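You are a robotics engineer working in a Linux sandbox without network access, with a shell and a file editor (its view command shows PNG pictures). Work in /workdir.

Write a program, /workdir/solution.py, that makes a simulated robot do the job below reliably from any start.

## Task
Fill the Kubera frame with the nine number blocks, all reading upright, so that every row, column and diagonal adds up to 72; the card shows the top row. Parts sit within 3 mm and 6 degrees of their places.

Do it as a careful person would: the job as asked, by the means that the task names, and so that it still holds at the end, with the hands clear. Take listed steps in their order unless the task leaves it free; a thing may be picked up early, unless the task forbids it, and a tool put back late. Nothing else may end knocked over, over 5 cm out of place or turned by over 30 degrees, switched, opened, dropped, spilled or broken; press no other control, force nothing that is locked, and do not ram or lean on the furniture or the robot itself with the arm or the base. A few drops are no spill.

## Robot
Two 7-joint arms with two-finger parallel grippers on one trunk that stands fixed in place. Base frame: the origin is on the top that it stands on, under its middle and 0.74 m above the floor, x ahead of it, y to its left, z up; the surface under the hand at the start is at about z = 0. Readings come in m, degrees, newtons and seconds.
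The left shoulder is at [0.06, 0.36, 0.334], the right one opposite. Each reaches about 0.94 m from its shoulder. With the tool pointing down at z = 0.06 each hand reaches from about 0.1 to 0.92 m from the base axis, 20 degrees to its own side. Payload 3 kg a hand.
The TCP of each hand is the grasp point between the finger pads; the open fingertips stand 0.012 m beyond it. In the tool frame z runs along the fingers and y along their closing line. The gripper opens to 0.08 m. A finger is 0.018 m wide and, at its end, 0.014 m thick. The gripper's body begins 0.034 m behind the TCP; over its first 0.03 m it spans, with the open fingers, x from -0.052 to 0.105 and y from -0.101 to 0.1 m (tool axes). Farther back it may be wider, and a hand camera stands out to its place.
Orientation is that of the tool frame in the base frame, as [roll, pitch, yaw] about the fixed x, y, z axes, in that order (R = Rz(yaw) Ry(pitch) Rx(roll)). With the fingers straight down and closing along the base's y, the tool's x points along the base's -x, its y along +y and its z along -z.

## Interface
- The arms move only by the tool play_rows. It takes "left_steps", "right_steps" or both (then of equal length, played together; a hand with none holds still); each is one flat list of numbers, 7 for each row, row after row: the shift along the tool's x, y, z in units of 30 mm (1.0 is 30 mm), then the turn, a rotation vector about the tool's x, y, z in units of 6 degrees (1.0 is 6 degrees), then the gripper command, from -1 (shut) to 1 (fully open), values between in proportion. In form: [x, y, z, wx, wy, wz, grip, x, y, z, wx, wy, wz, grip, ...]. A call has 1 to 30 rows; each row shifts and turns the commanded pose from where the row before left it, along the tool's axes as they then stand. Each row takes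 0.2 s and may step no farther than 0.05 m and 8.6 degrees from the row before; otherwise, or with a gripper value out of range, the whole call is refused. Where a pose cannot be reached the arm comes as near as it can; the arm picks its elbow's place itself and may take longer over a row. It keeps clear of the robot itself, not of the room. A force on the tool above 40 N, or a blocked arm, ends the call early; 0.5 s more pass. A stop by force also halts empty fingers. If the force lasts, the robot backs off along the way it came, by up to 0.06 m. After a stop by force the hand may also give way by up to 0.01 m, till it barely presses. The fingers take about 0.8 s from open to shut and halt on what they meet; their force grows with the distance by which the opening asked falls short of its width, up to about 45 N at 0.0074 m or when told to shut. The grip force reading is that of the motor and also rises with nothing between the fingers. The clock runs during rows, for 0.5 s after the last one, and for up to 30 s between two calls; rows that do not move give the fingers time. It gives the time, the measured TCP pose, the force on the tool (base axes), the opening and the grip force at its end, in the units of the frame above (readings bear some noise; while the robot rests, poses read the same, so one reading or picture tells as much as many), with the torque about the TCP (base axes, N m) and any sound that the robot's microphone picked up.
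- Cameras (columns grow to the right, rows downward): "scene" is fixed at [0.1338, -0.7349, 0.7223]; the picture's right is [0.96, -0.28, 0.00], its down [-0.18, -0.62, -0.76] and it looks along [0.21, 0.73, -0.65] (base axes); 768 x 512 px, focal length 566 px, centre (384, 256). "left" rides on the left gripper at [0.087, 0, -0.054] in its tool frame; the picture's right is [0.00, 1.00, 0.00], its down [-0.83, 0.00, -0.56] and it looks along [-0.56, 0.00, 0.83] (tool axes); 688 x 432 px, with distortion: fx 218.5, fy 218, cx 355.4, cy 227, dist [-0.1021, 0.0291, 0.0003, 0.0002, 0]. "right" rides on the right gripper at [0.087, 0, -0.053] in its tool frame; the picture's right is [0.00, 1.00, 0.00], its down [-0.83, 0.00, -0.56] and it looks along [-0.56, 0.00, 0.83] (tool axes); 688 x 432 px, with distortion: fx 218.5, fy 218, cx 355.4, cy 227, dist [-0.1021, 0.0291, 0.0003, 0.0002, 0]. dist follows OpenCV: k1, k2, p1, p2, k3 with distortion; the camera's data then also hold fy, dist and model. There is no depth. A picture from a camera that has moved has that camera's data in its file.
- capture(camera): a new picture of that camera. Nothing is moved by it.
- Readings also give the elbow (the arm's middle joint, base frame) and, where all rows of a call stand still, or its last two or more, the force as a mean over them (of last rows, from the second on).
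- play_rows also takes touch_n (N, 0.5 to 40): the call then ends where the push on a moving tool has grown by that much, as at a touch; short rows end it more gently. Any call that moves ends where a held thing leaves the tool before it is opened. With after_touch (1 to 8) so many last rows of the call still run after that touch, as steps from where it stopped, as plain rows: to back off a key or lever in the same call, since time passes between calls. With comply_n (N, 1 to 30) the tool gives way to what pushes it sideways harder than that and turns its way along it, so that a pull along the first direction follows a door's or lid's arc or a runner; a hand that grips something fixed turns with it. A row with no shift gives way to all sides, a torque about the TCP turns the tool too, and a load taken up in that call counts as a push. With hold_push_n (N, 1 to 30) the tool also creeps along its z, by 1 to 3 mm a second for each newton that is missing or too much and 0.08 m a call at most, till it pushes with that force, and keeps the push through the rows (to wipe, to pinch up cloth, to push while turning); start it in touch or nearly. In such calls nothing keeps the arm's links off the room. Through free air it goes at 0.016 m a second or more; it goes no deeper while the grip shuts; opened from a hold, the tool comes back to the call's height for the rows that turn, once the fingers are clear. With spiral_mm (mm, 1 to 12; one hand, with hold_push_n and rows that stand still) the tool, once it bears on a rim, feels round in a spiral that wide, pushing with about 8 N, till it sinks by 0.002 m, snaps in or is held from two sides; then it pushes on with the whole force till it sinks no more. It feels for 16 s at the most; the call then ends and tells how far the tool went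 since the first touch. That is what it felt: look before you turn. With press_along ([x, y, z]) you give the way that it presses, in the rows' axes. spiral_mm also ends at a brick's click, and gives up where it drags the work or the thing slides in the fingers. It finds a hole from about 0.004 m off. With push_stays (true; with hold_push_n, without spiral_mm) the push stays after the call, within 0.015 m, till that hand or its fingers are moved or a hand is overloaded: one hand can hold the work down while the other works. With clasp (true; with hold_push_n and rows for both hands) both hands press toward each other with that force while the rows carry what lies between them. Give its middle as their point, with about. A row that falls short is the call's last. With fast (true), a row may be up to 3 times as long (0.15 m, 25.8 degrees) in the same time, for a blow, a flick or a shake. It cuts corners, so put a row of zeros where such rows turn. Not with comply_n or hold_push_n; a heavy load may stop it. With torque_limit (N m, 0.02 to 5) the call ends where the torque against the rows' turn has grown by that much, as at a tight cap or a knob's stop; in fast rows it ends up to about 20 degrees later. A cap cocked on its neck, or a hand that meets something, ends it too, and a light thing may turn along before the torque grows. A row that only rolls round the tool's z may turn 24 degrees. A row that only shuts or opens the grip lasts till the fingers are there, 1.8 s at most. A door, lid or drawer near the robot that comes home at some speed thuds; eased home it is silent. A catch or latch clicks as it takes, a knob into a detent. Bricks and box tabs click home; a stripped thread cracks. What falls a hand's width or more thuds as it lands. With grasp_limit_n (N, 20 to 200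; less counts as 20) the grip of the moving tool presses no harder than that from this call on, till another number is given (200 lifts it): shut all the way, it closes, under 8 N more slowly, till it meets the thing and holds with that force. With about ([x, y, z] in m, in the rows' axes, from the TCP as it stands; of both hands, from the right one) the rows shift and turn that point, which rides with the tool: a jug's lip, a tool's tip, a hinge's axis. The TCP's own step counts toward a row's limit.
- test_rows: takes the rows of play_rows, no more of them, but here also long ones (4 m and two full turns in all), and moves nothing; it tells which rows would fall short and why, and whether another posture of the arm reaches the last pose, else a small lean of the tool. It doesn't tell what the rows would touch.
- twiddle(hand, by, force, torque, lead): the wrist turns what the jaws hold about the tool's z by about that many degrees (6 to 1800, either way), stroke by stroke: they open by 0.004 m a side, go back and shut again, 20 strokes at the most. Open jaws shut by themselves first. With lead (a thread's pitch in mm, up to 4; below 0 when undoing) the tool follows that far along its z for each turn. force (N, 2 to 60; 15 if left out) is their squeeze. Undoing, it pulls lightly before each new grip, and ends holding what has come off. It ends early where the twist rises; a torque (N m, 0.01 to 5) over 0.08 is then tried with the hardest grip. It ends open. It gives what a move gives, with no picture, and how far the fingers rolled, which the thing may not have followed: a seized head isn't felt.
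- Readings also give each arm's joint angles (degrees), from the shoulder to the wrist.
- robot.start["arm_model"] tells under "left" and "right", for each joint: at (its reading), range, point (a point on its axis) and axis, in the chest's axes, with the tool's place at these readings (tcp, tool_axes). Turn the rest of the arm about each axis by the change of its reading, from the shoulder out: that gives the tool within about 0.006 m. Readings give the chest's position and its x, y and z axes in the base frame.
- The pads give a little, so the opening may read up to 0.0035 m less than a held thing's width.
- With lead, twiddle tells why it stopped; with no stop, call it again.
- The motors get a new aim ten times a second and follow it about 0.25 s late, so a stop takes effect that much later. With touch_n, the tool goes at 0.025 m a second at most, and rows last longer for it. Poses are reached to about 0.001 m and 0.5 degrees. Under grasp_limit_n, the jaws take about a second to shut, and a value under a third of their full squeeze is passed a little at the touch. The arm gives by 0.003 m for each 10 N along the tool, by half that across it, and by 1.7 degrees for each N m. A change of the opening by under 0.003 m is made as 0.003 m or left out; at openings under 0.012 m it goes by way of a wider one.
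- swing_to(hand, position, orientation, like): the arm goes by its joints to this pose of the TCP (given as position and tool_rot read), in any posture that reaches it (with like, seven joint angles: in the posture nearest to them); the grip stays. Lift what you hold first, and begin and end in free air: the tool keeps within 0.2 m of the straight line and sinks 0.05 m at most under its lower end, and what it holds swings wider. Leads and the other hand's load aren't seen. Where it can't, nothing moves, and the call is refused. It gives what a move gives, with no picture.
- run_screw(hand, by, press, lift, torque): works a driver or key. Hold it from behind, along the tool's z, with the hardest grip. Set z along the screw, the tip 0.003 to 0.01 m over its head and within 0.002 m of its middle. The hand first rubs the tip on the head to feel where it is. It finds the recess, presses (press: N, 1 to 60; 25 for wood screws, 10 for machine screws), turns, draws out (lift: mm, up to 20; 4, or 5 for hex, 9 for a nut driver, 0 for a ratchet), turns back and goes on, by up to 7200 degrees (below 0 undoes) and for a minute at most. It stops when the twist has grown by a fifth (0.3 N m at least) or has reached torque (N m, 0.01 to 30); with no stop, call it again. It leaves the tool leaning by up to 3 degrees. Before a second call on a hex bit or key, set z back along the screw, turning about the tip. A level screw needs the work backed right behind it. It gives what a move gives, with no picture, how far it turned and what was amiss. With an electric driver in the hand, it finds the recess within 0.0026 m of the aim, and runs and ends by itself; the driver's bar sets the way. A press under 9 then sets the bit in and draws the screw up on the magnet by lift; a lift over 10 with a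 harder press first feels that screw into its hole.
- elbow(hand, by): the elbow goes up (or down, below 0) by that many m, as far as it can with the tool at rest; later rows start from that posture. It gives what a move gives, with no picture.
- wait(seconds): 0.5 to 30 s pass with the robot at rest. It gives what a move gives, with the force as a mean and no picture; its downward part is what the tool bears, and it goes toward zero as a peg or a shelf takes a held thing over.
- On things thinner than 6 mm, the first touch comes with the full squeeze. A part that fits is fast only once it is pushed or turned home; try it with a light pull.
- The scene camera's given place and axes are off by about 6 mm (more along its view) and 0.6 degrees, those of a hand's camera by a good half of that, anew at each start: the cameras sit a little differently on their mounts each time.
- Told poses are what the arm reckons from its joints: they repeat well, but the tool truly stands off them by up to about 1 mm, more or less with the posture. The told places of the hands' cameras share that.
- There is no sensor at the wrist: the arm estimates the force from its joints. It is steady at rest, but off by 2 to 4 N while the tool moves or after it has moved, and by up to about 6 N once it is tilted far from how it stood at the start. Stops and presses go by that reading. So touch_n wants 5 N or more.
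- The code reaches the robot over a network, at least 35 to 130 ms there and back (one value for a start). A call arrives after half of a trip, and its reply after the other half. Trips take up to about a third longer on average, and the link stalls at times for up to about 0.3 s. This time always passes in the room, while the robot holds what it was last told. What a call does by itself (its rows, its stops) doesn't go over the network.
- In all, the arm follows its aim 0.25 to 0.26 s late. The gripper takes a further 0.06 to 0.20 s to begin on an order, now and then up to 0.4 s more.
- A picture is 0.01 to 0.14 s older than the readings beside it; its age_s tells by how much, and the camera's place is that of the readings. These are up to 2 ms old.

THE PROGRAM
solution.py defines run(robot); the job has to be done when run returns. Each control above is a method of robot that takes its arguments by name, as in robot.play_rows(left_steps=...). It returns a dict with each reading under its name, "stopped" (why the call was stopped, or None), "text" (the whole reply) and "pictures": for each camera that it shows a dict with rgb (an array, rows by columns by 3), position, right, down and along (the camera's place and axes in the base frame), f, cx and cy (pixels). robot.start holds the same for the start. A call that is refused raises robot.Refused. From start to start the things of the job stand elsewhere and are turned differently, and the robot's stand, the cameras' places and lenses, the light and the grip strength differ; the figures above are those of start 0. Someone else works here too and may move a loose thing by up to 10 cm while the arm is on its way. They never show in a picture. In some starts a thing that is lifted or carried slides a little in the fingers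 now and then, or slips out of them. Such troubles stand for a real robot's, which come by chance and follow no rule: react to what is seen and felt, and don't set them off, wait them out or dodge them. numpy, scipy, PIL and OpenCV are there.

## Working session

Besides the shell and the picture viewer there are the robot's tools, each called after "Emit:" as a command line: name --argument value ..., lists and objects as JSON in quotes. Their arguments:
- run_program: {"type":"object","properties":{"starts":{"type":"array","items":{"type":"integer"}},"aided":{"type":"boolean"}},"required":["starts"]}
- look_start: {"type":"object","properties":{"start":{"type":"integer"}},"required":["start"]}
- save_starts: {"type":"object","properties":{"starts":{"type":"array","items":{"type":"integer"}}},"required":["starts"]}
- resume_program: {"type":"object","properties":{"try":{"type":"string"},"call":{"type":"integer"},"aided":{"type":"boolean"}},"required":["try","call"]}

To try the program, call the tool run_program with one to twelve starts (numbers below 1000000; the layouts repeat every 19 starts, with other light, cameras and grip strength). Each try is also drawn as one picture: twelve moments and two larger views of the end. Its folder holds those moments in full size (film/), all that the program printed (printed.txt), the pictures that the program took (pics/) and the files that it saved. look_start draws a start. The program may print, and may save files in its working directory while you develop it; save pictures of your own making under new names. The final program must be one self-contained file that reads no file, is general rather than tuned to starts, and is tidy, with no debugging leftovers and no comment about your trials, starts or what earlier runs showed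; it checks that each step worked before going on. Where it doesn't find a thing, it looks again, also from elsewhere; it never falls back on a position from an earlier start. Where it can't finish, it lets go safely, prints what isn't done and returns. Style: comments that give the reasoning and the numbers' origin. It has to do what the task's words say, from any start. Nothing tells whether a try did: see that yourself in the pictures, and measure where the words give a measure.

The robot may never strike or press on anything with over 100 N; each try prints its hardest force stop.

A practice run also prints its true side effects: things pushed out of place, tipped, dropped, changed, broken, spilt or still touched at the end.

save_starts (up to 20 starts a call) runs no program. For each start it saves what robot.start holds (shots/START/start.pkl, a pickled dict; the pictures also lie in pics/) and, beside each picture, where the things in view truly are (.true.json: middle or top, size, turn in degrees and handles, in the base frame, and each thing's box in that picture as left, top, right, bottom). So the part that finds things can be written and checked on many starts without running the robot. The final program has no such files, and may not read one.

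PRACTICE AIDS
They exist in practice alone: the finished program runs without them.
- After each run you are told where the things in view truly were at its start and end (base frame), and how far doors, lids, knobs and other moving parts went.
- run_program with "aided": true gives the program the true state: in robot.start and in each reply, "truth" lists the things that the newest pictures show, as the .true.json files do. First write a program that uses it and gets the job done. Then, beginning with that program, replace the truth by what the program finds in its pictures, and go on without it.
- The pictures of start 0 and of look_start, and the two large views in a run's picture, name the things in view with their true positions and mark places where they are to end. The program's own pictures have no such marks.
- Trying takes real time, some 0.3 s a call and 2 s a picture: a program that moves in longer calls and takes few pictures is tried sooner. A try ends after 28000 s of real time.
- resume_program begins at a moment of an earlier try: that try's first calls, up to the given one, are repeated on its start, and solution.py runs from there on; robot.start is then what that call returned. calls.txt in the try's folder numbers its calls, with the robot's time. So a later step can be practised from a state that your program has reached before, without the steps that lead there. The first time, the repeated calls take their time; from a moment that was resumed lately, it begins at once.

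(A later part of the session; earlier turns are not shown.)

```bash
cd /workdir && sed -n 1,420p dev/p2_vision.py
```

```text
# ---------------------------------------------------------------------------------------------
# Pictures
# ---------------------------------------------------------------------------------------------
def camera_pose(picture):
    pose = shift(*picture["position"])
    axes = np.column_stack([picture["right"], picture["down"], picture["along"]])
    pose[:3, :3] = Rotation.from_matrix(axes).as_matrix()
    return pose


class View:
    """One picture of a hand camera.  The mount corrects what is told of it: a nudge of the
    camera's pose on the tool, then the focal length's error in per cent."""

    def __init__(self, picture, tool, opening, camera_on_tool, mount):
        self.picture, self.tool, self.told = picture, tool, tool @ camera_on_tool
        self.rgb = np.asarray(picture["rgb"], np.float32)
        # Blur mixes light, not pixel values, so print is compared with the gamma taken out.
        self.light = ((self.rgb / 255) ** 2.2).mean(2)
        self.fingers = finger_boxes(tool, opening)
        self.set_mount(mount)

    def set_mount(self, mount):
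        self.camera = self.told @ nudge(mount)
        self.eye = self.camera[:3, 3]
        self.focal = np.array([self.picture["f"], self.picture["fy"]]) * (1 + mount[6] / 100)

    def project(self, points):
        local = (points - self.eye) @ self.camera[:3, :3]
        x, y = np.moveaxis(np.clip(local[..., :2] / np.maximum(local[..., 2:], 1e-4), -4, 4), -1, 0)
        k1, k2, p1, p2, k3 = self.picture["dist"]
        r2 = x * x + y * y
        radial = 1 + r2 * (k1 + r2 * (k2 + r2 * k3))
        bent = np.stack([x * radial + 2 * p1 * x * y + p2 * (r2 + 2 * x * x),
                         y * radial + 2 * p2 * x * y + p1 * (r2 + 2 * y * y)], -1)
        # The told centre counts from the picture's corner, array indices from a pixel's middle.
        return bent * self.focal + [self.picture["cx"] - 0.5, self.picture["cy"] - 0.5]

    def sample(self, image, points):
        return cv2.remap(image, self.project(points).astype(np.float32), None, cv2.INTER_LINEAR,
                         borderMode=cv2.BORDER_REPLICATE)

    def light_at(self, points):
        """Slower than sample, but smooth enough to take slopes from."""
        pixels = self.project(points)
        return map_coordinates(self.light, [pixels[..., 1], pixels[..., 0]], order=1, mode="nearest")

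    def covers(self, points):
        """Which points fall into the picture, whose lowest tenth shows the gripper's body."""
        pixels = self.project(points)
        rows, columns = self.light.shape
        return ((pixels > 3) & (pixels < (columns - 4, 0.9 * rows))).all(-1)

    def sees(self, points, boxes=(), margin=0.0015):
        """Which points are in the picture and hidden neither by the fingers nor by the boxes."""
        seen = self.covers(points)
        for pose, half in [*self.fingers, *boxes]:
            eye = (self.eye - pose[:3, 3]) @ pose[:3, :3]
            rays = (points - self.eye) @ pose[:3, :3] + 1e-12
            first, second = (-half - margin - eye) / rays, (half + margin - eye) / rays
            enters, leaves = np.minimum(first, second).max(-1), np.maximum(first, second).min(-1)
            seen &= (enters > leaves) | (enters > 1) | (leaves < 0)
        return seen


def blur(image, sigma):
    return cv2.GaussianBlur(image, (0, 0), sigma, borderType=cv2.BORDER_REPLICATE)


def inside(points, rectangle):
    x, y, width, height = rectangle
    return (np.abs(points[..., 0] - x) < width / 2) & (np.abs(points[..., 1] - y) < height / 2)


def search(view, image, template, pixel, z, headings, count, either_sign=False):
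    """The level poses at height z where a template fits an image (0 to 1) best, the best first."""
    radius = min(1.5 * (view.eye[2] - z), 0.45)          # farther out, things are seen too flatly
    middle = view.eye[:2] + view.camera[:2, 2] * radius / 2
    steps = centred(int(2 * radius / pixel) + max(template.shape), pixel)
    grid = plane_grid(steps, steps)
    corner_to_middle = (np.array([*template.shape[::-1], 1]) - 1) / 2 * pixel
    # A faint chequer keeps blank patches from correlating by chance.
    chequer = 0.03 * (np.indices(grid.shape[:2]).sum(0) % 2).astype(np.float32)
    peaks = []
    for heading in headings:
        plane = shift(*middle, z) @ turn(z=heading)
        flat = blur(view.sample(image, apply(plane, grid)), 0.8) + chequer
        scores = cv2.matchTemplate(flat, blur(template, 0.8), cv2.TM_CCOEFF_NORMED)
        scores = np.abs(scores) if either_sign else scores
        rows, columns = np.nonzero((scores == cv2.dilate(scores, np.ones((9, 9)))) & (scores > 0.35))
        places = apply(plane, grid[rows, columns] + corner_to_middle)
        seen = view.sees(places)
        peaks += zip(scores[rows, columns][seen], places[seen], itertools.repeat(heading))
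    poses = []
    for _, place, heading in sorted(peaks, key=lambda peak: -peak[0])[:3000]:
        rivals = [bearing(other[:3, 0]) for other in poses if length(place - other[:3, 3]) < 0.015]
        if len(rivals) < 2 and all(abs(wrap(heading - rival)) > 35 for rival in rivals):
            poses.append(shift(*place) @ turn(z=heading))
            if len(poses) == count:
                break
    return poses


# ---------------------------------------------------------------------------------------------
# Reading numbers
# ---------------------------------------------------------------------------------------------
FACE_PIXEL = 0.0005
FACE = plane_grid(centred(72, FACE_PIXEL), centred(72, FACE_PIXEL))     # the face less its bevel
SECOND_DIGIT = inside(FACE, (0.008, 0.003, 0.017, 0.023)).ravel()
LEGIBLE = 0.8                         # a true number correlates with its print by 0.9 or more

Reading = namedtuple("Reading", "number pose score")


def draw_number(number):
    """The ink on a block's face, on the grid FACE."""
    ink = np.zeros((1440, 1440), np.uint8)               # four pixels to 0.1 mm
    for outline, left in ((DIGITS[number // 10], DIGIT_STEP), (DIGITS[number % 10], 0), (UNDERLINE, 0)):
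        loops = [np.array([point.split(",") for point in loop.split()], int) for loop in outline.split("/")]
        cv2.fillPoly(ink, [(loop - (left, 0)) * 4 + 720 for loop in loops], 1)
    return cv2.resize(ink.astype(np.float32), FACE.shape[:2], interpolation=cv2.INTER_AREA)


PRINTS = {number: draw_number(number) for number in NUMBERS}
ANY_PRINT = np.mean(list(PRINTS.values()), 0)


def relief(patch, sigma):
    """A patch's detail of about this size, as a unit vector.  Shadows and gloss often cover part
    of a face, so broad shading is taken out and the contrast is evened."""
    detail = blur(patch, sigma) - blur(patch, 1.5 * sigma + 1.5)
    power = np.square(detail)
    detail /= np.sqrt(cv2.blur(cv2.blur(power, (19, 19)), (19, 19)) + 0.3 * power.mean() + 1e-12)
    return unit(detail.ravel() - detail.mean())


def face_patch(view, pose, scale=1.0):
    return view.light_at(apply(pose, FACE * scale))


def as_seen(view, pose, ink, scale=1.0):
    """A print with the blur, about 0.7 pixels, that it has in this view."""
    pixels = view.project(apply(pose, np.eye(3) * (1, 1, 0) * FACE_PIXEL * scale))
    across, up = np.clip(0.7 / (length(pixels[:2] - pixels[2]) + 1e-6), 0.3, 8)
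    return cv2.GaussianBlur(ink, (0, 0), across, sigmaY=up, borderType=cv2.BORDER_REPLICATE)


def fit_print(view, pose, ink, blurs, spread=(10, 10, 10, 15, 15, 15), scale=1.0):
    """Lay a print onto the picture, from coarse to fine.  Gives the pose and the correlation."""
    x = np.zeros(6)
    for sigma in blurs:
        def seen(step):
            return relief(face_patch(view, pose @ nudge(step), scale), sigma)
        wanted = relief(as_seen(view, pose @ nudge(x), ink, scale), sigma)
        wanted *= np.sign(seen(x) @ wanted)              # the ink may be light or dark
        # The factor weighs the picture against the spread; a blurred one tells less.
        x = solve(lambda step: (seen(step) - wanted) * 60 / (1 + sigma), x, spread, 6)
    return pose @ nudge(x), seen(x) @ wanted


def likeliest_number(view, pose, sigma, scale):
    seen = relief(face_patch(view, pose, scale), sigma)[SECOND_DIGIT]

    def likeness(number):
        return abs(unit(relief(as_seen(view, pose, PRINTS[number], scale), sigma)[SECOND_DIGIT]) @ seen)
    return max(NUMBERS, key=likeness)


def faces(view, pose):
    """Whether a face at this pose is turned to the camera enough to be read (within 75 degrees)."""
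    return unit(view.eye - pose[:3, 3]) @ pose[:3, 2] > 0.26


def read_number(view, guess, scale=1.0):
    """The number printed at about this pose, with its exact pose, or None."""
    if not (faces(view, guess) and view.covers(guess[:3, 3])):
        return None
    pose = guess
    for enough in (0.45, 0.6):
        pose, score = fit_print(view, pose, ANY_PRINT, (4,), scale=scale)
        if score < enough:
            return None
    number = likeliest_number(view, pose, 2, scale)
    for _ in range(2):
        pose, score = fit_print(view, pose, PRINTS[number], (2, 0.5), scale=scale)
        fitted, number = number, likeliest_number(view, pose, 1, scale)
        if number == fitted:
            whole = view.covers(apply(pose, 0.85 * scale * FACE[::71, ::71])).all()
            return Reading(number, pose, score) if score > LEGIBLE and whole and faces(view, pose) else None
    return None


def read_held(view, held, number):
    """The pose of a gripped block, or None.  It may have slid down since it was last seen."""
    def likeness(pose):
        return abs(relief(face_patch(view, pose), 2) @ relief(as_seen(view, pose, PRINTS[number]), 2))
    guesses = [view.tool @ shift(z=slide) @ held for slide in np.arange(-0.008, 0.015, 0.001)]
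    for guess in sorted(guesses, key=likeness, reverse=True)[:3]:
        pose, score = fit_print(view, guess, PRINTS[number], (2, 1, 0.6))
        if score > LEGIBLE and faces(view, pose):
            return pose
    return None


def settle(view, reading):
    """One picture gives a block's distance to some per cent and its tilt to some degrees.  If it
    can be lying flat on the felt, on the table or in a pocket, that fixes both."""
    sight = reading.pose[:3, 3] - view.eye
    doubt = 0.0015 + 0.1 * length(sight) * abs(sight[2])
    if slant(reading.pose[:3, 2]) < 5:
        for z in (FELT_Z + BLOCK_HEIGHT, FRAME_Z + PROUD, BLOCK_HEIGHT):
            if abs(z - reading.pose[2, 3]) < doubt:
                flat = level(moved_to(reading.pose, view.eye + sight * (z - view.eye[2]) / sight[2]), z)
                pose, _ = fit_print(view, flat, PRINTS[reading.number], (0.5,), (5, 5, 0, 0, 0, 5))
                return reading._replace(pose=pose)
    return reading


def find_blocks(view, z=FELT_Z + BLOCK_HEIGHT):
    """The blocks that show their number at about height z, as {number: Reading}."""
    template = cv2.resize(ANY_PRINT, (24, 24), interpolation=cv2.INTER_AREA)
    found = {}
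    for guess in search(view, np.sqrt(view.light), template, 3 * FACE_PIXEL, z, range(0, 360, 10), 60, True):
        if any(length(guess[:2, 3] - other.pose[:2, 3]) < 0.02 for other in found.values()):
            continue
        reading = read_number(view, guess)
        # The card's larger numbers read as blocks that hang high in the air.
        if reading and 0.012 < reading.pose[2, 3] < 0.095:
            if reading.number not in found or reading.score > found[reading.number].score:
                found[reading.number] = settle(view, reading)
    return found


# ---------------------------------------------------------------------------------------------
# The frame
# ---------------------------------------------------------------------------------------------
RIM, OUTLINE, LABEL = range(3)
# How far the frame may seem to lie off its height and off level (mm, degrees) once a camera is
# calibrated: the arm's own error, which changes with its posture.
POSTURE_ERROR = np.array([0.4, 0.4, 0.4, 0.12, 0.12, 0.12])
MOUNT_ERROR = np.array([4, 4, 4, 0.5, 0.5, 0.5, 0.4])
FRAME_DOUBT = np.array([3, 3, 0.5, 0.15, 0.15, 1])

Edges = namedtuple("Edges", "points pixels normals expected")


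def frame_model():
    """Points 5 mm apart on the edges of the frame's top, their outward normals and their kind."""
    shapes = [((*pocket_centre(cell), POCKET, POCKET), RIM) for cell in CELLS]
    rows = []
    for (x, y, width, height), kind in shapes + [(FRAME_OUTLINE, OUTLINE), (FRAME_LABEL, LABEL)]:
        for nx, ny in ((1, 0), (-1, 0), (0, 1), (0, -1)):
            span = height if nx else width
            for along in centred(int(span / 0.005) - 1, 0.005):
                point = (x + nx * width / 2 + ny * along, y + ny * height / 2 + nx * along, 0)
                rows.append((point, (nx, ny, 0), kind))
    return [np.array(column) for column in zip(*rows)]


FRAME_MODEL = frame_model()


def frame_edges(view, frame, reach, boxes=()):
    """Where the picture shows the frame's edges, within reach pixels of where they should be."""
    points, outward, kind = FRAME_MODEL
    pixels = view.project(apply(frame, points))
    tangents = unit(view.project(apply(frame, points + 1e-4 * np.cross(outward, (0, 0, 1)))) - pixels)
    normals = tangents[:, ::-1] * (1, -1)
    # A wall seen as a sliver puts a second edge right beside its top edge and pulls it aside.
    wall = ((view.project(apply(frame, points - (0, 0, POCKET_DEPTH))) - pixels) * normals).sum(1)
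    wall *= np.where(kind == RIM, -1, 2)
    usable = view.sees(apply(frame, points), boxes, 0.002) & ((kind == LABEL) | (wall < -0.5) | (wall > 3))

    offsets = np.arange(-reach - 1, reach + 1.1, 0.25)
    lines = pixels[:, None] + offsets[:, None] * normals[:, None]
    colours = np.mean([cv2.remap(view.rgb, (lines + step * tangents[:, None]).astype(np.float32), None,
                                 cv2.INTER_CUBIC, borderMode=cv2.BORDER_REPLICATE) for step in range(-2, 3)], 0)
    slopes = 4 * gaussian_filter1d(colours, 2.5, axis=1, order=1, mode="nearest")
    # Outward it gets lighter at a pocket's rim and darker at the label's.
    sense = np.select([kind == RIM, kind == LABEL], [1, -1])[:, None]
    strength = length(slopes) * (slopes.sum(2) * sense >= 0)
    before, here, after = strength[:, :-2], strength[:, 1:-1], strength[:, 2:]
    merit = ((here > before) & (here >= after) & (here > 3)) * np.sqrt(here)
    best = np.arange(len(points)), (merit * np.exp(-0.5 * (offsets[1:-1] / reach) ** 2)).argmax(1)
    between = (before - after)[best] / np.minimum((before - 2 * here + after)[best], -1e-9) / 8
    found = pixels + (offsets[1:-1][best[1]] + between)[:, None] * normals
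    keep = usable & (merit[best] > 0)
    return Edges(points[keep], found[keep], normals[keep], usable.sum())


def edge_errors(view, frame, edges):
    return ((view.project(apply(frame, edges.points)) - edges.pixels) * edges.normals).sum(1)


def fit_frame(view, guess, reaches, spread, boxes=()):
    """The frame's pose near a guess, and the share of its visible edges that bear it out."""
    x = np.zeros(6)
    for reach in reaches:
        edges = frame_edges(view, guess @ nudge(x), reach, boxes)
        if len(edges.points) < 20:
            return guess, 0.0
        x = solve(lambda step: edge_errors(view, guess @ nudge(step), edges) * 2, x, spread, 5, reach / 2)
    frame = guess @ nudge(x)
    return frame, (np.abs(edge_errors(view, frame, edges)) < 0.7).sum() / edges.expected


def find_frame(view, boxes=()):
    """The frame's pose or None.  The yellow label proposes it, the edges have to bear it out."""
    red, green, blue = np.moveaxis(view.rgb, 2, 0)
    yellowness = (np.minimum(red, green) - blue) / 255
    template = inside(plane_grid(centred(68, 0.002), centred(17, 0.002)), (0, 0, *FRAME_LABEL[2:]))
    labels = search(view, yellowness, template.astype(np.float32), 0.002, FRAME_Z, range(0, 180, 3), 4)
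    fits = [fit_frame(view, label @ turn(z=flip) @ shift(y=-FRAME_LABEL[1]), (7, 5, 3, 2, 1.5),
                      (10, 10, 3, 0.4, 0.4, 4), boxes) for label in labels for flip in (0, 180)]
    frame, share = max(fits, key=lambda fit: fit[1], default=(None, 0))
    return frame if share > 0.55 else None


def find_board(view, frame):
    """The pose of the felt board under the frame, or None: a grey oblong on the red-brown table."""
    red, green, _ = np.moveaxis(view.rgb, 2, 0)
    greyness = -np.minimum(np.abs(red - green) / (red + green + 10), 0.2)
    template = inside(plane_grid(centred(98, 0.006), centred(50, 0.006)), BOARD).astype(np.float32)
    boards = search(view, greyness, template, 0.006, FELT_Z, range(0, 180, 2), 5)
    return next((board for board in boards if inside(apply(inverse(board), frame[:3, 3]), BOARD)), None)


def calibrate(views, frames):
    """The camera's mount and the frame's pose that agree with the frame as found in all views.
    The mount's error turns with the hand while the frame stays, which tells the two apart."""
    sightings = [(view, frame_edges(view, frame, 1.5, boxes)) for view, (frame, boxes) in zip(views, frames)]
    start = level(frames[-1][0], FRAME_Z)

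    def errors(x):
        each = []
        for (view, edges), posture in zip(sightings, x[13:].reshape(-1, 6)):
            view.set_mount(x[:7])
            each.append(2 * edge_errors(view, start @ nudge(x[7:13] + posture), edges))
        return np.concatenate(each)
    spread = np.concatenate([MOUNT_ERROR, (10, 10, 0, 0, 0, 3), np.tile(POSTURE_ERROR, len(views))])
    x = solve(errors, np.zeros(len(spread)), spread, 3)
    x = solve(errors, x, spread, 6, 0.8)
    for view in views:
        view.set_mount(x[:7])
    return x[:7], start @ nudge(x[7:13]), np.abs(x / np.maximum(spread, 1e-3)).max()


# ---------------------------------------------------------------------------------------------
# The card
# ---------------------------------------------------------------------------------------------
def card_shades(points):
    """Rough brightness of the card's print: white sheet, brown panel, tan tiles with a mark."""
    shades = np.where(inside(points, CARD_PANEL), 0.3, np.where(inside(points, CARD_SHEET), 1.0, 0.35))
    for cell in CELLS:
        shades[inside(points, (*tile_centre(cell), CARD_TILE, CARD_TILE))] = 0.8 if cell[0] else 0.65
        if cell[0]:
            shades[inside(points, (*tile_centre(cell), 0.016, 0.036))] = 0.5
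    return shades.astype(np.float32)


def find_card(view):
    """The card's pose and the three numbers of its top row, or None."""
    grid = plane_grid(np.arange(-0.206, 0.06, 0.004), np.arange(-0.006, 0.232, 0.004))
    template = card_shades(grid)
    grey = view.rgb.mean(2)
    # The card stands before the robot and faces it: try each distance and heading, and slide the
    # template sideways along that plane.
    strip = plane_grid(np.arange(-0.7, 0.7, 0.004), grid[:, 0, 1])
    guesses = []
    for heading, distance in itertools.product(range(-30, 31, 4), np.arange(0.3, 0.72, 0.008)):
        foot = turn(z=heading - 90) @ shift(y=distance)
        flat = view.sample(grey, apply(foot @ turn(x=CARD_SLOPE), strip))
        scores = cv2.matchTemplate(blur(flat, 1), blur(template, 1), cv2.TM_CCOEFF_NORMED)[0]
        guesses.append((scores.max(), foot @ shift(x=strip[0, scores.argmax(), 0] - grid[0, 0, 0])))

    def contrast(image, sigma):
        return unit((blur(image, sigma) - blur(image, 8)).ravel())
    for _, foot in sorted(guesses, key=lambda guess: -guess[0])[:8]:
        for sigma in (2, 1):
            def errors(step):
                flat = view.light_at(apply(foot @ nudge(step) @ turn(x=CARD_SLOPE), grid))
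                return (contrast(np.sqrt(flat), sigma) - contrast(template, sigma)) * 30
            foot = foot @ nudge(solve(errors, np.zeros(6), (30, 30, 0, 0, 0, 9), 10, probe=0.3))
        card = foot @ turn(x=CARD_SLOPE)
        tiles = [card @ shift(*tile_centre((0, column))) for column in range(3)]
        readings = [read_number(view, tile, CARD_PRINT_SCALE) for tile in tiles]
        if all(reading and near(reading.pose, tile, 0.025, 15) for reading, tile in zip(readings, tiles)):
            return card, [reading.number for reading in readings]
    return None


def magic_square(top):
    """{number: cell} for the square with this top row, or None if there is none.  The middle is
    a third of the total, and each line through it fixes the cell across from a known one."""
    middle = TOTAL // 3
    bottom = [TOTAL - middle - number for number in reversed(top)]
    numbers = top + [TOTAL - above - below for above, below in zip(top, bottom)] + bottom
    return dict(zip(numbers, CELLS)) if sum(top) == TOTAL and sorted(numbers) == list(NUMBERS) else None
```

```bash
cd /workdir && cat dev/p3_arm.py && sed -n 1,330p dev/p4_job.py
```

```text
# ---------------------------------------------------------------------------------------------
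# Moving an arm
# ---------------------------------------------------------------------------------------------
class Setback(Exception):
    """A step did not work; the job can go on after another look."""


class GiveUp(Exception):
    """The job cannot be finished."""


GROUND = box(np.eye(4), (-2, 2), (-2, 2), (-1, FELT_Z))
# The post between the arms (foot, bracket, pole) and the arms' own feet and columns.
FIXTURES = [box(np.eye(4), (-0.055, 0.055), (-0.055, 0.055), (0, 0.1)),
            box(np.eye(4), (-0.12, 0.08), (-0.032, 0.032), (0, 0.15)),
            box(np.eye(4), (-0.035, 0.035), (-0.035, 0.035), (0, 1))] + [
    box(shift(0.06, 0.36 * side), xs, ys, zs) for side in (-1, 1) for xs, ys, zs in (
        ((-0.15, 0.075), (-0.07, 0.07), (0, 0.14)), ((-0.058, 0.058), (-0.058, 0.058), (0.14, 0.4)))]


class Arm:
    def __init__(self, robot, hand):
        self.robot, self.hand = robot, hand
        self.shoulder = np.add(robot.start["chest position"], robot.start["arm_model"][hand]["point"][0])
        self.take(robot.start)
        self.aim = self.tool              # the commanded pose, from which the next row steps
        self.grip = 1.0
        self.camera_on_tool = inverse(self.tool) @ camera_pose(robot.start["pictures"][hand])
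        self.mount = np.zeros(7)
        self.calibrated = False
        self.held = None                  # pose of the gripped block in the tool's axes

    def take(self, reply):
        self.tool = shift(*reply[self.hand + "_position"])
        self.tool[:3, :3] = Rotation.from_euler("xyz", reply[self.hand + "_tool_rot"], degrees=True).as_matrix()
        self.force = np.array(reply[self.hand + "_wrist_force"])
        self.opening = reply[self.hand + "_opening"]
        self.joints = reply[self.hand + "_joint angles"]

    def look(self):
        picture = self.robot.capture(camera=self.hand)["pictures"][self.hand]
        return View(picture, self.tool, self.opening, self.camera_on_tool, self.mount)

    def grips_block(self):
        """The pads give, so a block reads up to 3.5 mm narrower than it is."""
        return self.held is not None and -0.0045 < self.opening - breadth(self.held) < 0.0015

    def boxes(self, tool, held=None):
        if held is None:
            return hand_boxes(tool, self.opening)
        return hand_boxes(tool, breadth(held)) + [block_box(tool @ held)]

    def wrist_offset(self, tool):
        """From the shoulder to the last joint, which lies 0.207 m behind the TCP."""
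        return tool[:3, 3] - 0.207 * tool[:3, 2] - self.shoulder

    def heading(self, tool):
        """The tool's turn about the vertical, and how far that winds the last joint from the
        middle of its range.  That middle lies 45 degrees inward of the arm's direction."""
        _, _, z, w = Rotation.from_matrix((DOWN @ tool)[:3, :3]).as_quat()
        middle = bearing(self.wrist_offset(tool)) - 45 * SIDE[self.hand]
        wound = wrap(-2 * np.degrees(np.arctan2(z, w)) - middle)
        return middle + wound, wound

    def strain(self, tool):
        """A quick guess at how awkward a pose is: 0 if easy, about 1 at a limit, infinite beyond.
        By the arm's model, upper arm and forearm are 0.327 and 0.393 m long and the wrist's middle
        lies 0.088 m short of the last joint, which turns by 164 degrees either way."""
        offset, axis = self.wrist_offset(tool), tool[:3, 2]
        outward = unit(offset * (1, 1, 0))
        wrist = offset - 0.088 * unit(outward - axis * (outward @ axis))
        span, wound = length(wrist), abs(self.heading(tool)[1])
        if not 0.195 < span < 0.716 or wound > 160:
            return np.inf
        # With the tool in line with the forearm's axis (12 degrees off its line) the wrist flips.
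        forearm = slant(unit(wrist)) + np.degrees(np.arccos((span**2 + 0.393**2 - 0.327**2) / (2 * span * 0.393)))
        bend = 90 - bearing((axis @ outward, axis[2])) - forearm - 12
        return (max(0, (0.23 - span) / 0.03, (span - 0.68) / 0.03) + max(0, (wound - 130) / 25)
                + max(0, (15 - bend) / 8))

    def sweep(self, start, goal, step=0.035):
        """Poses from start to goal that turn the way the last joint allows and swerve round the
        arm's own shoulder."""
        headings = [self.heading(pose)[0] for pose in (start, goal)]
        ends = np.array([[*pose[:3, 3], heading, *rotation_vector(inverse(turn(z=heading) @ DOWN) @ pose)]
                         for pose, heading in zip((start, goal), headings)])
        change = ends[1] - ends[0]
        count = int(max(length(change[:3]) / step, length(change[3:]) / 7.5)) + 1
        least = min(0.42, *(length(self.wrist_offset(pose)[:2]) for pose in (start, goal)))
        poses = []
        for between in np.linspace(*ends, count + 1)[1:]:
            pose = shift(*between[:3]) @ turn(z=between[3]) @ DOWN @ turn(*between[4:])
            outward = self.wrist_offset(pose)[:2]
            poses.append(shift(*unit(outward) * max(0, least - length(outward))) @ pose)
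        return poses

    def steps(self, poses):
        """The rows that lead from the aim through these poses, as the argument of a call."""
        numbers = []
        for before, after in zip([self.aim] + poses, poses):
            step = inverse(before) @ after
            numbers += [*step[:3, 3] / 0.03, *rotation_vector(step) / 6, self.grip]
        return {self.hand + "_steps": [float(number) for number in numbers]}

    def reaches(self, poses):
        """Whether the robot itself finds all these poses in reach, one after the other."""
        try:
            reply = self.robot.test_rows(**self.steps(poses))
        except self.robot.Refused:
            return False
        return "short" not in reply["text"]

    def play(self, poses, step=0.045, **options):
        """Go through the poses in rows no longer than step.  False if something stopped the arm."""
        rows = []
        for before, after in zip([self.aim] + poses, poses):
            way = inverse(before) @ after
            count = int(max(length(way[:3, 3]) / step, length(rotation_vector(way)) / 8.4)) + 1
            rows += [before @ shift(*way[:3, 3] * part) @ turn(*rotation_vector(way) * part)
                     for part in np.arange(1, count + 1) / count]
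        for first in range(0, len(rows), 30):
            reply = self.robot.play_rows(**self.steps(rows[first:first + 30]), **options)
            self.take(reply)
            ended_early = reply["stopped"] or "out of reach" in reply["text"]
            self.aim = self.tool if ended_early else rows[first:first + 30][-1]
            if self.held is not None and not self.grips_block():
                raise Setback("the block left the fingers")
            if ended_early:
                return False
        return True

    def move(self, poses, step=0.045, **options):
        """Go through free air, and make sure of having arrived."""
        if not (self.play(poses, step, **options) and near(self.tool, poses[-1], 0.012, 3)):
            raise Setback(f"the {self.hand} hand was stopped on its way")
        # Rows are relative, so errors in the aim would add up: draw it toward the reading.  A gap
        # of under a millimetre is mostly the joints sticking, and counts only in part.
        gap = inverse(self.aim) @ self.tool
        share = np.clip(length(gap[:3, 3]) / 0.002, 0.3, 1)
        self.aim = self.aim @ shift(*gap[:3, 3] * share) @ turn(*rotation_vector(gap) * 0.3)

    def twisted(self):
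        """Whether shoulder or wrist has drifted far from the upright posture."""
        return abs(self.joints[2]) > 120 or abs(self.joints[4]) > 100

    def rise(self, z):
        """Poses that swing the whole arm up about its shoulder, which any posture allows."""
        axis, poses = unit(np.cross(self.wrist_offset(self.aim), (0, 0, 1))), [self.aim]
        while poses[-1][2, 3] < z and len(poses) < 30:
            poses.append(shift(*self.shoulder) @ turn(*3 * axis) @ shift(*-self.shoulder) @ poses[-1])
        return poses

    def swing(self, goal):
        """High in free air, go by the joints to a pose, in the upright posture if that can be done."""
        angles = Rotation.from_matrix(goal[:3, :3]).as_euler("xyz", degrees=True)
        try:
            self.take(self.robot.swing_to(hand=self.hand, position=goal[:3, 3].tolist(),
                                          orientation=angles.tolist(), like=[0, -25, 0, 92, 0, 112, 0]))
        except self.robot.Refused:
            return
        self.aim = self.tool

    def set_opening(self, opening):
        grip = 2 * opening / FULL_OPENING - 1
        if grip != self.grip:
            self.grip = grip
            self.play([self.aim])


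# ---------------------------------------------------------------------------------------------
# The job
# ---------------------------------------------------------------------------------------------
# How far the fingertips reach down a block's sides.  DEEP still lets it be seated with the tips
# above the frame.  But fingers cannot open in the 16 mm between seated blocks: SHALLOW keeps the
# tips above the neighbours while the block's foot is ENTRY deep in its pocket.
DEEP, SHALLOW, ENTRY = 0.015, 0.0075, 0.0015
PROBE = 0.0045                        # this deep, a block has surely passed the pocket's rim
FINGER_GAPS = (0.0085, 0.004)         # beside a block on the way down: roomy, or else narrow
RELEASE_OPENING = 0.048
OVERVIEW_Z = 0.38                     # well above the card's top at 0.27 m
HOVER = 0.055                         # from here above the grip the camera sees a block well
CARRY = PROUD + 0.017                 # a carried block's foot above the frame
TOUCH = 8                             # N; the force reading wanders by up to 4 N in motion
# The tool may lean about its closing line; above 0 the camera rises.  Only with the first leans can
# it see and seat a block well.  Beyond the last ones, camera or gripper would meet the table.
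SEATING_LEANS = (0, 15, 30)
ALL_LEANS = SEATING_LEANS + (-15, 40, 46, -28, 52)
TIPPING = 25                          # a block may be let go on its edge, tilted this much

# A direct move takes a block to its pocket, any other to a better place on the felt.  The side is
# the hand's turn about the print's normal; halfway between the faces it grips across two edges.
Move = namedtuple("Move", "number hand side lean depth direct")


def grip_pose(move, block):
    """The tool's pose for a move's grip.  It leans round the middle of the pads (8 mm from the
    tips, which are 18 mm wide): from the print's normal in a direct move, else from the vertical."""
    middle = block_box(block).pose @ turn(z=move.side)
    if not move.direct:
        middle = middle @ turn(y=bearing(middle[2, [2, 0]]))
    lean = np.radians(move.lean)
    pads = BLOCK_HEIGHT / 2 - move.depth + 0.008 * np.cos(lean) + 0.009 * abs(np.sin(lean))
    return middle @ shift(z=pads) @ DOWN @ turn(y=move.lean) @ shift(z=0.008 - FINGERTIP)


def setting_down(held):
    """The tool's pose, up to place and heading, that puts a held block on the felt with its number
    as far up as the hand can turn it; None if the block would be left too far from lying flat."""
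    def tool_at(lean):
        pose, half = block_box(DOWN @ turn(y=lean) @ held)
        return shift(*(0, 0, FELT_Z + np.abs(pose[2, :3]) @ half) - pose[:3, 3]) @ DOWN @ turn(y=lean)
    tools = map(tool_at, range(min(ALL_LEANS), max(ALL_LEANS) + 1))
    for tool in sorted(tools, key=lambda tool: -(tool @ held)[2, 2]):
        flatness = np.abs((tool @ held)[2, :3]).max()
        if flatness > np.cos(np.radians(TIPPING)) and clearance(hand_boxes(tool, FULL_OPENING), [GROUND]) > 0.003:
            return tool
    return None


def hover_over(tool):
    """As straight above a grip as the fingers can slide along the block's sides."""
    closing = tool[:3, 1]
    return shift(*HOVER * unit((0, 0, 1) - closing * closing[2])) @ tool


def thinned(poses, count):
    return [poses[index] for index in np.unique(np.linspace(len(poses) - 1, 0, count, False).round().astype(int))]


class Job:
    def __init__(self, robot):
        self.robot = robot
        self.arms = {hand: Arm(robot, hand) for hand in HANDS}
        self.arm = None                   # the arm at work; the other one is parked
        self.frame = self.board = self.card = self.cells = None
        self.loose = {}                   # number: pose, of the blocks seen outside their pockets
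        self.seated = set()
        self.lost = {}                    # number: last known position, till it was searched for
        self.failures = Counter()         # how often a Move came to nothing

    # ----- what is where

    def place_of(self, number, lift=-POCKET_DEPTH):
        """A block's pose in or over its pocket, with its foot so far above the frame."""
        return self.frame @ shift(*pocket_centre(self.cells[number]), BLOCK_HEIGHT + lift)

    def block_boxes(self, without=None):
        poses = {**self.loose, **{number: self.place_of(number) for number in self.seated}}
        return [block_box(pose) for number, pose in poses.items() if number != without]

    def obstacles(self, without=None):
        boxes = FIXTURES + self.block_boxes(without)
        if self.frame is not None:
            boxes.append(frame_box(self.frame))
        if self.card is not None:
            boxes.append(card_box(self.card))
        return boxes

    def missing(self):
        return set(NUMBERS) - self.seated - set(self.loose)

    def lose(self, number, pose):
        self.lost[number] = pose[:3, 3]
        self.loose.pop(number, None)
        self.seated.discard(number)

    def note_blocks(self, view, z=FELT_Z + BLOCK_HEIGHT):
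        """Bring the blocks' places up to date with a view.  Gives what it read."""
        found = find_blocks(view, z)
        for number, pose in list(self.loose.items()):
            if number not in found:
                reading = read_number(view, pose)
                if reading and reading.number == number:
                    found[number] = settle(view, reading)
                elif self.in_plain_view(view, pose, number):
                    self.lose(number, pose)
        for number, reading in found.items():
            known = self.loose.get(number)
            if self.looks_seated(view, reading):
                self.seated.add(number)
                self.loose.pop(number, None)
            elif known is None or length(reading.pose[:3, 3] - view.eye) < 0.2 or not near(known, reading.pose, 0.015, 12):
                self.seated.discard(number)
                self.loose[number] = reading.pose
        note('blocks', self, found)  #DBG
        return found

    def in_plain_view(self, view, pose, number):
        sight = view.eye - pose[:3, 3]
        return (length(sight) < 0.35 and unit(sight) @ pose[:3, 2] > 0.5
                and view.sees(apply(pose, FACE[::14, ::14]), self.block_boxes(number)).all())

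    def looks_seated(self, view, reading):
        """Whether a block is at its place, as far as this view can tell: well across the line of
        sight, but only to some per cent along it."""
        place = self.place_of(reading.number)
        sight, error = place[:3, 3] - view.eye, reading.pose[:3, 3] - place[:3, 3]
        return (length(np.cross(error, unit(sight))) < 0.0015 + 0.006 * length(sight)
                and near(place, reading.pose, 0.002 + 0.15 * length(sight) ** 2, 6))

    def reads_seated(self, view, number):
        reading = read_number(view, self.place_of(number))
        note('seated', self, number, reading)  #DBG
        return reading and reading.number == number and self.looks_seated(view, reading)

    # ----- getting about

    def clear(self, arm, poses, held=None, number=None):
        obstacles = self.obstacles(number) + [GROUND]
        return all(clearance(arm.boxes(pose, held), obstacles) > 0.002 for pose in poses)

    def route(self, arm, start, goal, held=None, number=None):
        """A clear way for the hand, or None.  Detours go up, or toward the middle of the free
        strip between the robot and the card."""
        middle = 0.35 if self.card is None else (0.1 + self.card[0, 3]) / 2
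        for inward, up in ((0, 0), (0.04, 0), (0, 0.04), (0.08, 0.04), (0.05, 0.12)):
            stops = [shift(np.clip(middle - pose[0, 3], -inward, inward), 0, up) @ pose
                     for pose in (start, goal) if inward or up]
            poses = [pose for leg in zip([start] + stops, stops + [goal]) for pose in arm.sweep(*leg)]
            if self.clear(arm, poses, held, number):
                return poses
        return None

    def travel(self, goal, number=None):
        poses = self.route(self.arm, self.arm.aim, goal, self.arm.held, number)
        if poses is None:
            raise Setback("there is no clear way")
        self.arm.move(poses)

    def park(self):
        """High before its own shoulder, an arm leaves the whole table to the other one."""
        arm = self.arm
        arm.set_opening(FULL_OPENING)
        if self.card is None:
            arm.move([shift(z=max(0, OVERVIEW_Z - arm.aim[2, 3])) @ arm.aim])
        goal = shift(0.42, 0.44 * SIDE[arm.hand], 0.66) @ DOWN
        poses = self.route(arm, arm.aim, goal)
        if not (poses and arm.reaches(thinned(poses, 20)) and arm.play(poses)):
            poses = arm.rise(0.55)
            if not self.clear(arm, poses):
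                raise Setback(f"the {arm.hand} arm has no clear way up")
            arm.move(poses)
        if abs(arm.joints[2]) > 30 or arm.twisted() or not near(arm.tool, goal, 0.02, 5):
            arm.swing(goal)
        self.travel(goal)
        self.arm = None

    def take_over(self, hand):
        """Let this arm work from now on."""
        if self.arm not in (None, self.arms[hand]):
            self.park()
        self.arm = self.arms[hand]
        if not self.arm.calibrated:
            self.calibrate_camera()

    def look_at(self, point, distance, heading=None, leans=(25, 10)):
        """A view of a point from above, or None if the arm at work can get none.  The point is put
        8 degrees above the picture's middle, away from the fingers."""
        arm, choices = self.arm, []
        heading = arm.heading(arm.aim)[0] if heading is None else heading
        for change, lean in itertools.product(range(-180, 180, 30), leans):
            tool = turn(z=heading + change) @ DOWN @ turn(y=lean)
            tool = moved_to(tool, point - apply(tool @ arm.camera_on_tool @ turn(x=8), (0, 0, distance)))
            cost = abs(arm.heading(tool)[0] - heading) / 90 + leans.index(lean) + 2 * arm.strain(tool)
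            choices.append((cost, tool))
        for cost, tool in sorted(choices, key=lambda choice: choice[0])[:12]:
            poses = self.route(arm, arm.aim, tool, arm.held) if cost < np.inf else None
            if poses and arm.reaches(thinned(poses, 12)):
                arm.move(poses)
                return arm.look()
        return None

    # ----- looking

    def first_look(self):
        """Find the card, the frame and the board, from well above all of them."""
        self.arm = self.arms["right"]
        self.park()
        arm = self.arm = self.arms["left"]
        arm.move([shift(z=max(0, OVERVIEW_Z - arm.aim[2, 3])) @ arm.aim])
        for x, y, lean in ((0.38, 0, -8), (0.38, -0.08, 20), (0.36, -0.2, -12), (0.36, 0.15, -12),
                           (0.4, 0.15, 20), (0.35, -0.25, 20), (0.46, 0, -15), (0.28, 0, -5)):
            self.travel(shift(x, y, OVERVIEW_Z) @ DOWN @ turn(y=lean))
            view = arm.look()
            if self.cells is None and (card := find_card(view)):
                self.card, self.cells = card[0], magic_square(card[1])
            if self.board is None and (frame := find_frame(view)) is not None:
                self.frame, self.board = frame, find_board(view, frame)
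            note('first', self)  #DBG
            if self.cells and self.board is not None:
                return
        raise Setback("the card's top row or the frame on its board was not found")

    def calibrate_camera(self):
        """The told mount is off by some mm, and a pocket has 0.5 mm of play: view the frame from
        three sides.  If the views disagree, the frame was moved in between."""
        arm = self.arm
        for distance in (0.2, 0.24, 0.18):
            views, frames = [], []
            middle = bearing(self.frame[:3, 3] - arm.shoulder) - 45 * SIDE[arm.hand]
            for change in (100, 0, -100):
                view = self.look_at(self.frame[:3, 3], distance, middle + change * SIDE[arm.hand], (10, 25, 0))
                frame = find_frame(view, self.block_boxes()) if view else None
                if frame is not None:
                    self.frame = frame
                    views.append(view)
                    frames.append((frame, self.block_boxes()))
            if len(views) == 3:
                mount, frame, misfit = calibrate(views, frames)
                note('mount', arm.hand, mount, frame[:3, 3] * 1000, misfit)  #DBG
                if misfit < 4:
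                    arm.mount, arm.calibrated, self.frame = mount, True, frame
                    return
        raise Setback(f"the {arm.hand} camera could not be calibrated on the frame")

    def refind_frame(self):
        for distance, change in ((0.22, 0), (0.3, 60), (0.36, -120)):
            view = self.look_at(self.frame[:3, 3], distance, self.arm.heading(self.arm.aim)[0] + change)
            frame = find_frame(view, self.view_blockers(view)) if view else None
            if frame is not None:
                self.frame, _ = fit_frame(view, level(frame, FRAME_Z), (3, 1.5), FRAME_DOUBT, self.view_blockers(view))
                return view
        raise Setback("the frame is not to be seen")

    def view_blockers(self, view):
        held = self.arm.held
        return self.block_boxes() + ([] if held is None else [block_box(view.tool @ held)])

    def survey(self):
        """Look where blocks were lost, then over the board and round it, till all are found."""
        spots = [position for number, position in self.lost.items() if number in self.missing()]
        spots += [apply(self.board, (x, y, 0)) for x, y in (
            (-0.21, 0), (0.21, 0), (0.2, 0.13), (-0.2, 0.13), (0.2, -0.13), (-0.2, -0.13), (0, 0),
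            (0.33, 0), (-0.33, 0), (0, 0.15), (0, -0.15), (0.44, 0), (-0.44, 0))]
        for hand in sorted(HANDS, key=lambda hand: self.arms[hand] is not self.arm):
            unseen = []
            for spot in spots:
                if self.missing():
                    self.take_over(hand)
                    view = self.look_at(np.array([*spot[:2], FELT_Z + BLOCK_HEIGHT]), 0.24)
                    if view is None:
                        unseen.append(spot)
                        continue
                    self.note_blocks(view)
                    if self.missing() & set(self.lost):
                        self.note_blocks(view, FRAME_Z + BLOCK_HEIGHT + PROUD / 2)
            spots = unseen
        self.lost.clear()

    # ----- choosing a move

    def approach_opening(self, move):
        """The widest opening with which the hand gets down to the block untouched, or None."""
        tool = grip_pose(move, self.loose[move.number])
        way = hover_over(tool)[:3, 3] - tool[:3, 3]
        obstacles = self.obstacles(move.number) + [GROUND]
        for gap, room in zip(FINGER_GAPS, (0.003, 0.0015)):
            opening = breadth(inverse(tool) @ self.loose[move.number]) + 2 * gap
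            if all(clearance(hand_boxes(shift(*way * part) @ tool, opening), obstacles) > room
                   for part in (0, 0.3, 0.6, 1)):
                return opening
        return None

    def release_lift(self, number, held):
        """The lowest lift in its pocket at which the fingers can let go of the block, or None."""
        obstacles = self.obstacles(number)
        if clearance([block_box(self.place_of(number, lift)) for lift in (0, CARRY)], self.block_boxes(number)) > 0.002:
            for lift in np.linspace(-POCKET_DEPTH, -ENTRY, 22):
                tool = self.place_of(number, lift) @ inverse(held)
                if clearance(hand_boxes(tool, RELEASE_OPENING), obstacles) > 0.0006:
                    return lift
        return None

    def resting_places(self, arm, number, held):
        """Poses of the tool that set the held block down on free felt, the handiest first."""
        obstacles, choices, posture = self.obstacles(number), [], setting_down(held)
        if posture is None:
            return
        for x, y in itertools.product(centred(16, 0.03), centred(7, 0.03)):
            spot = self.board @ shift(x, y, BLOCK_HEIGHT)
            room = clearance([block_box(spot)], obstacles)
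            if room > 0.02:
                # Both arms work most freely about 0.5 m from their shoulders.
                cost = sum(abs(length((spot[:3, 3] - one.shoulder)[:2]) - 0.5) for one in self.arms.values())
                for heading in range(0, 360, 45):
                    tool = shift(*spot[:2, 3]) @ turn(z=heading) @ posture
                    choices.append((5 * cost - 40 * min(room, 0.06) + arm.strain(tool), tool))
        for cost, tool in sorted(choices, key=lambda choice: choice[0]):
            if cost < np.inf and clearance(hand_boxes(tool, FULL_OPENING), obstacles) > 0.004:
                yield tool

    def cost(self, move):
        """Corners first and the middle last: then only that one has to pass between neighbours."""
        arm, block = self.arms[move.hand], self.loose[move.number]
        tool = grip_pose(move, block)
        if self.failures[move] >= 3 or abs(tool[2, 1]) > 0.6 or slant(-tool[:3, 2]) > 60:
            return np.inf
```

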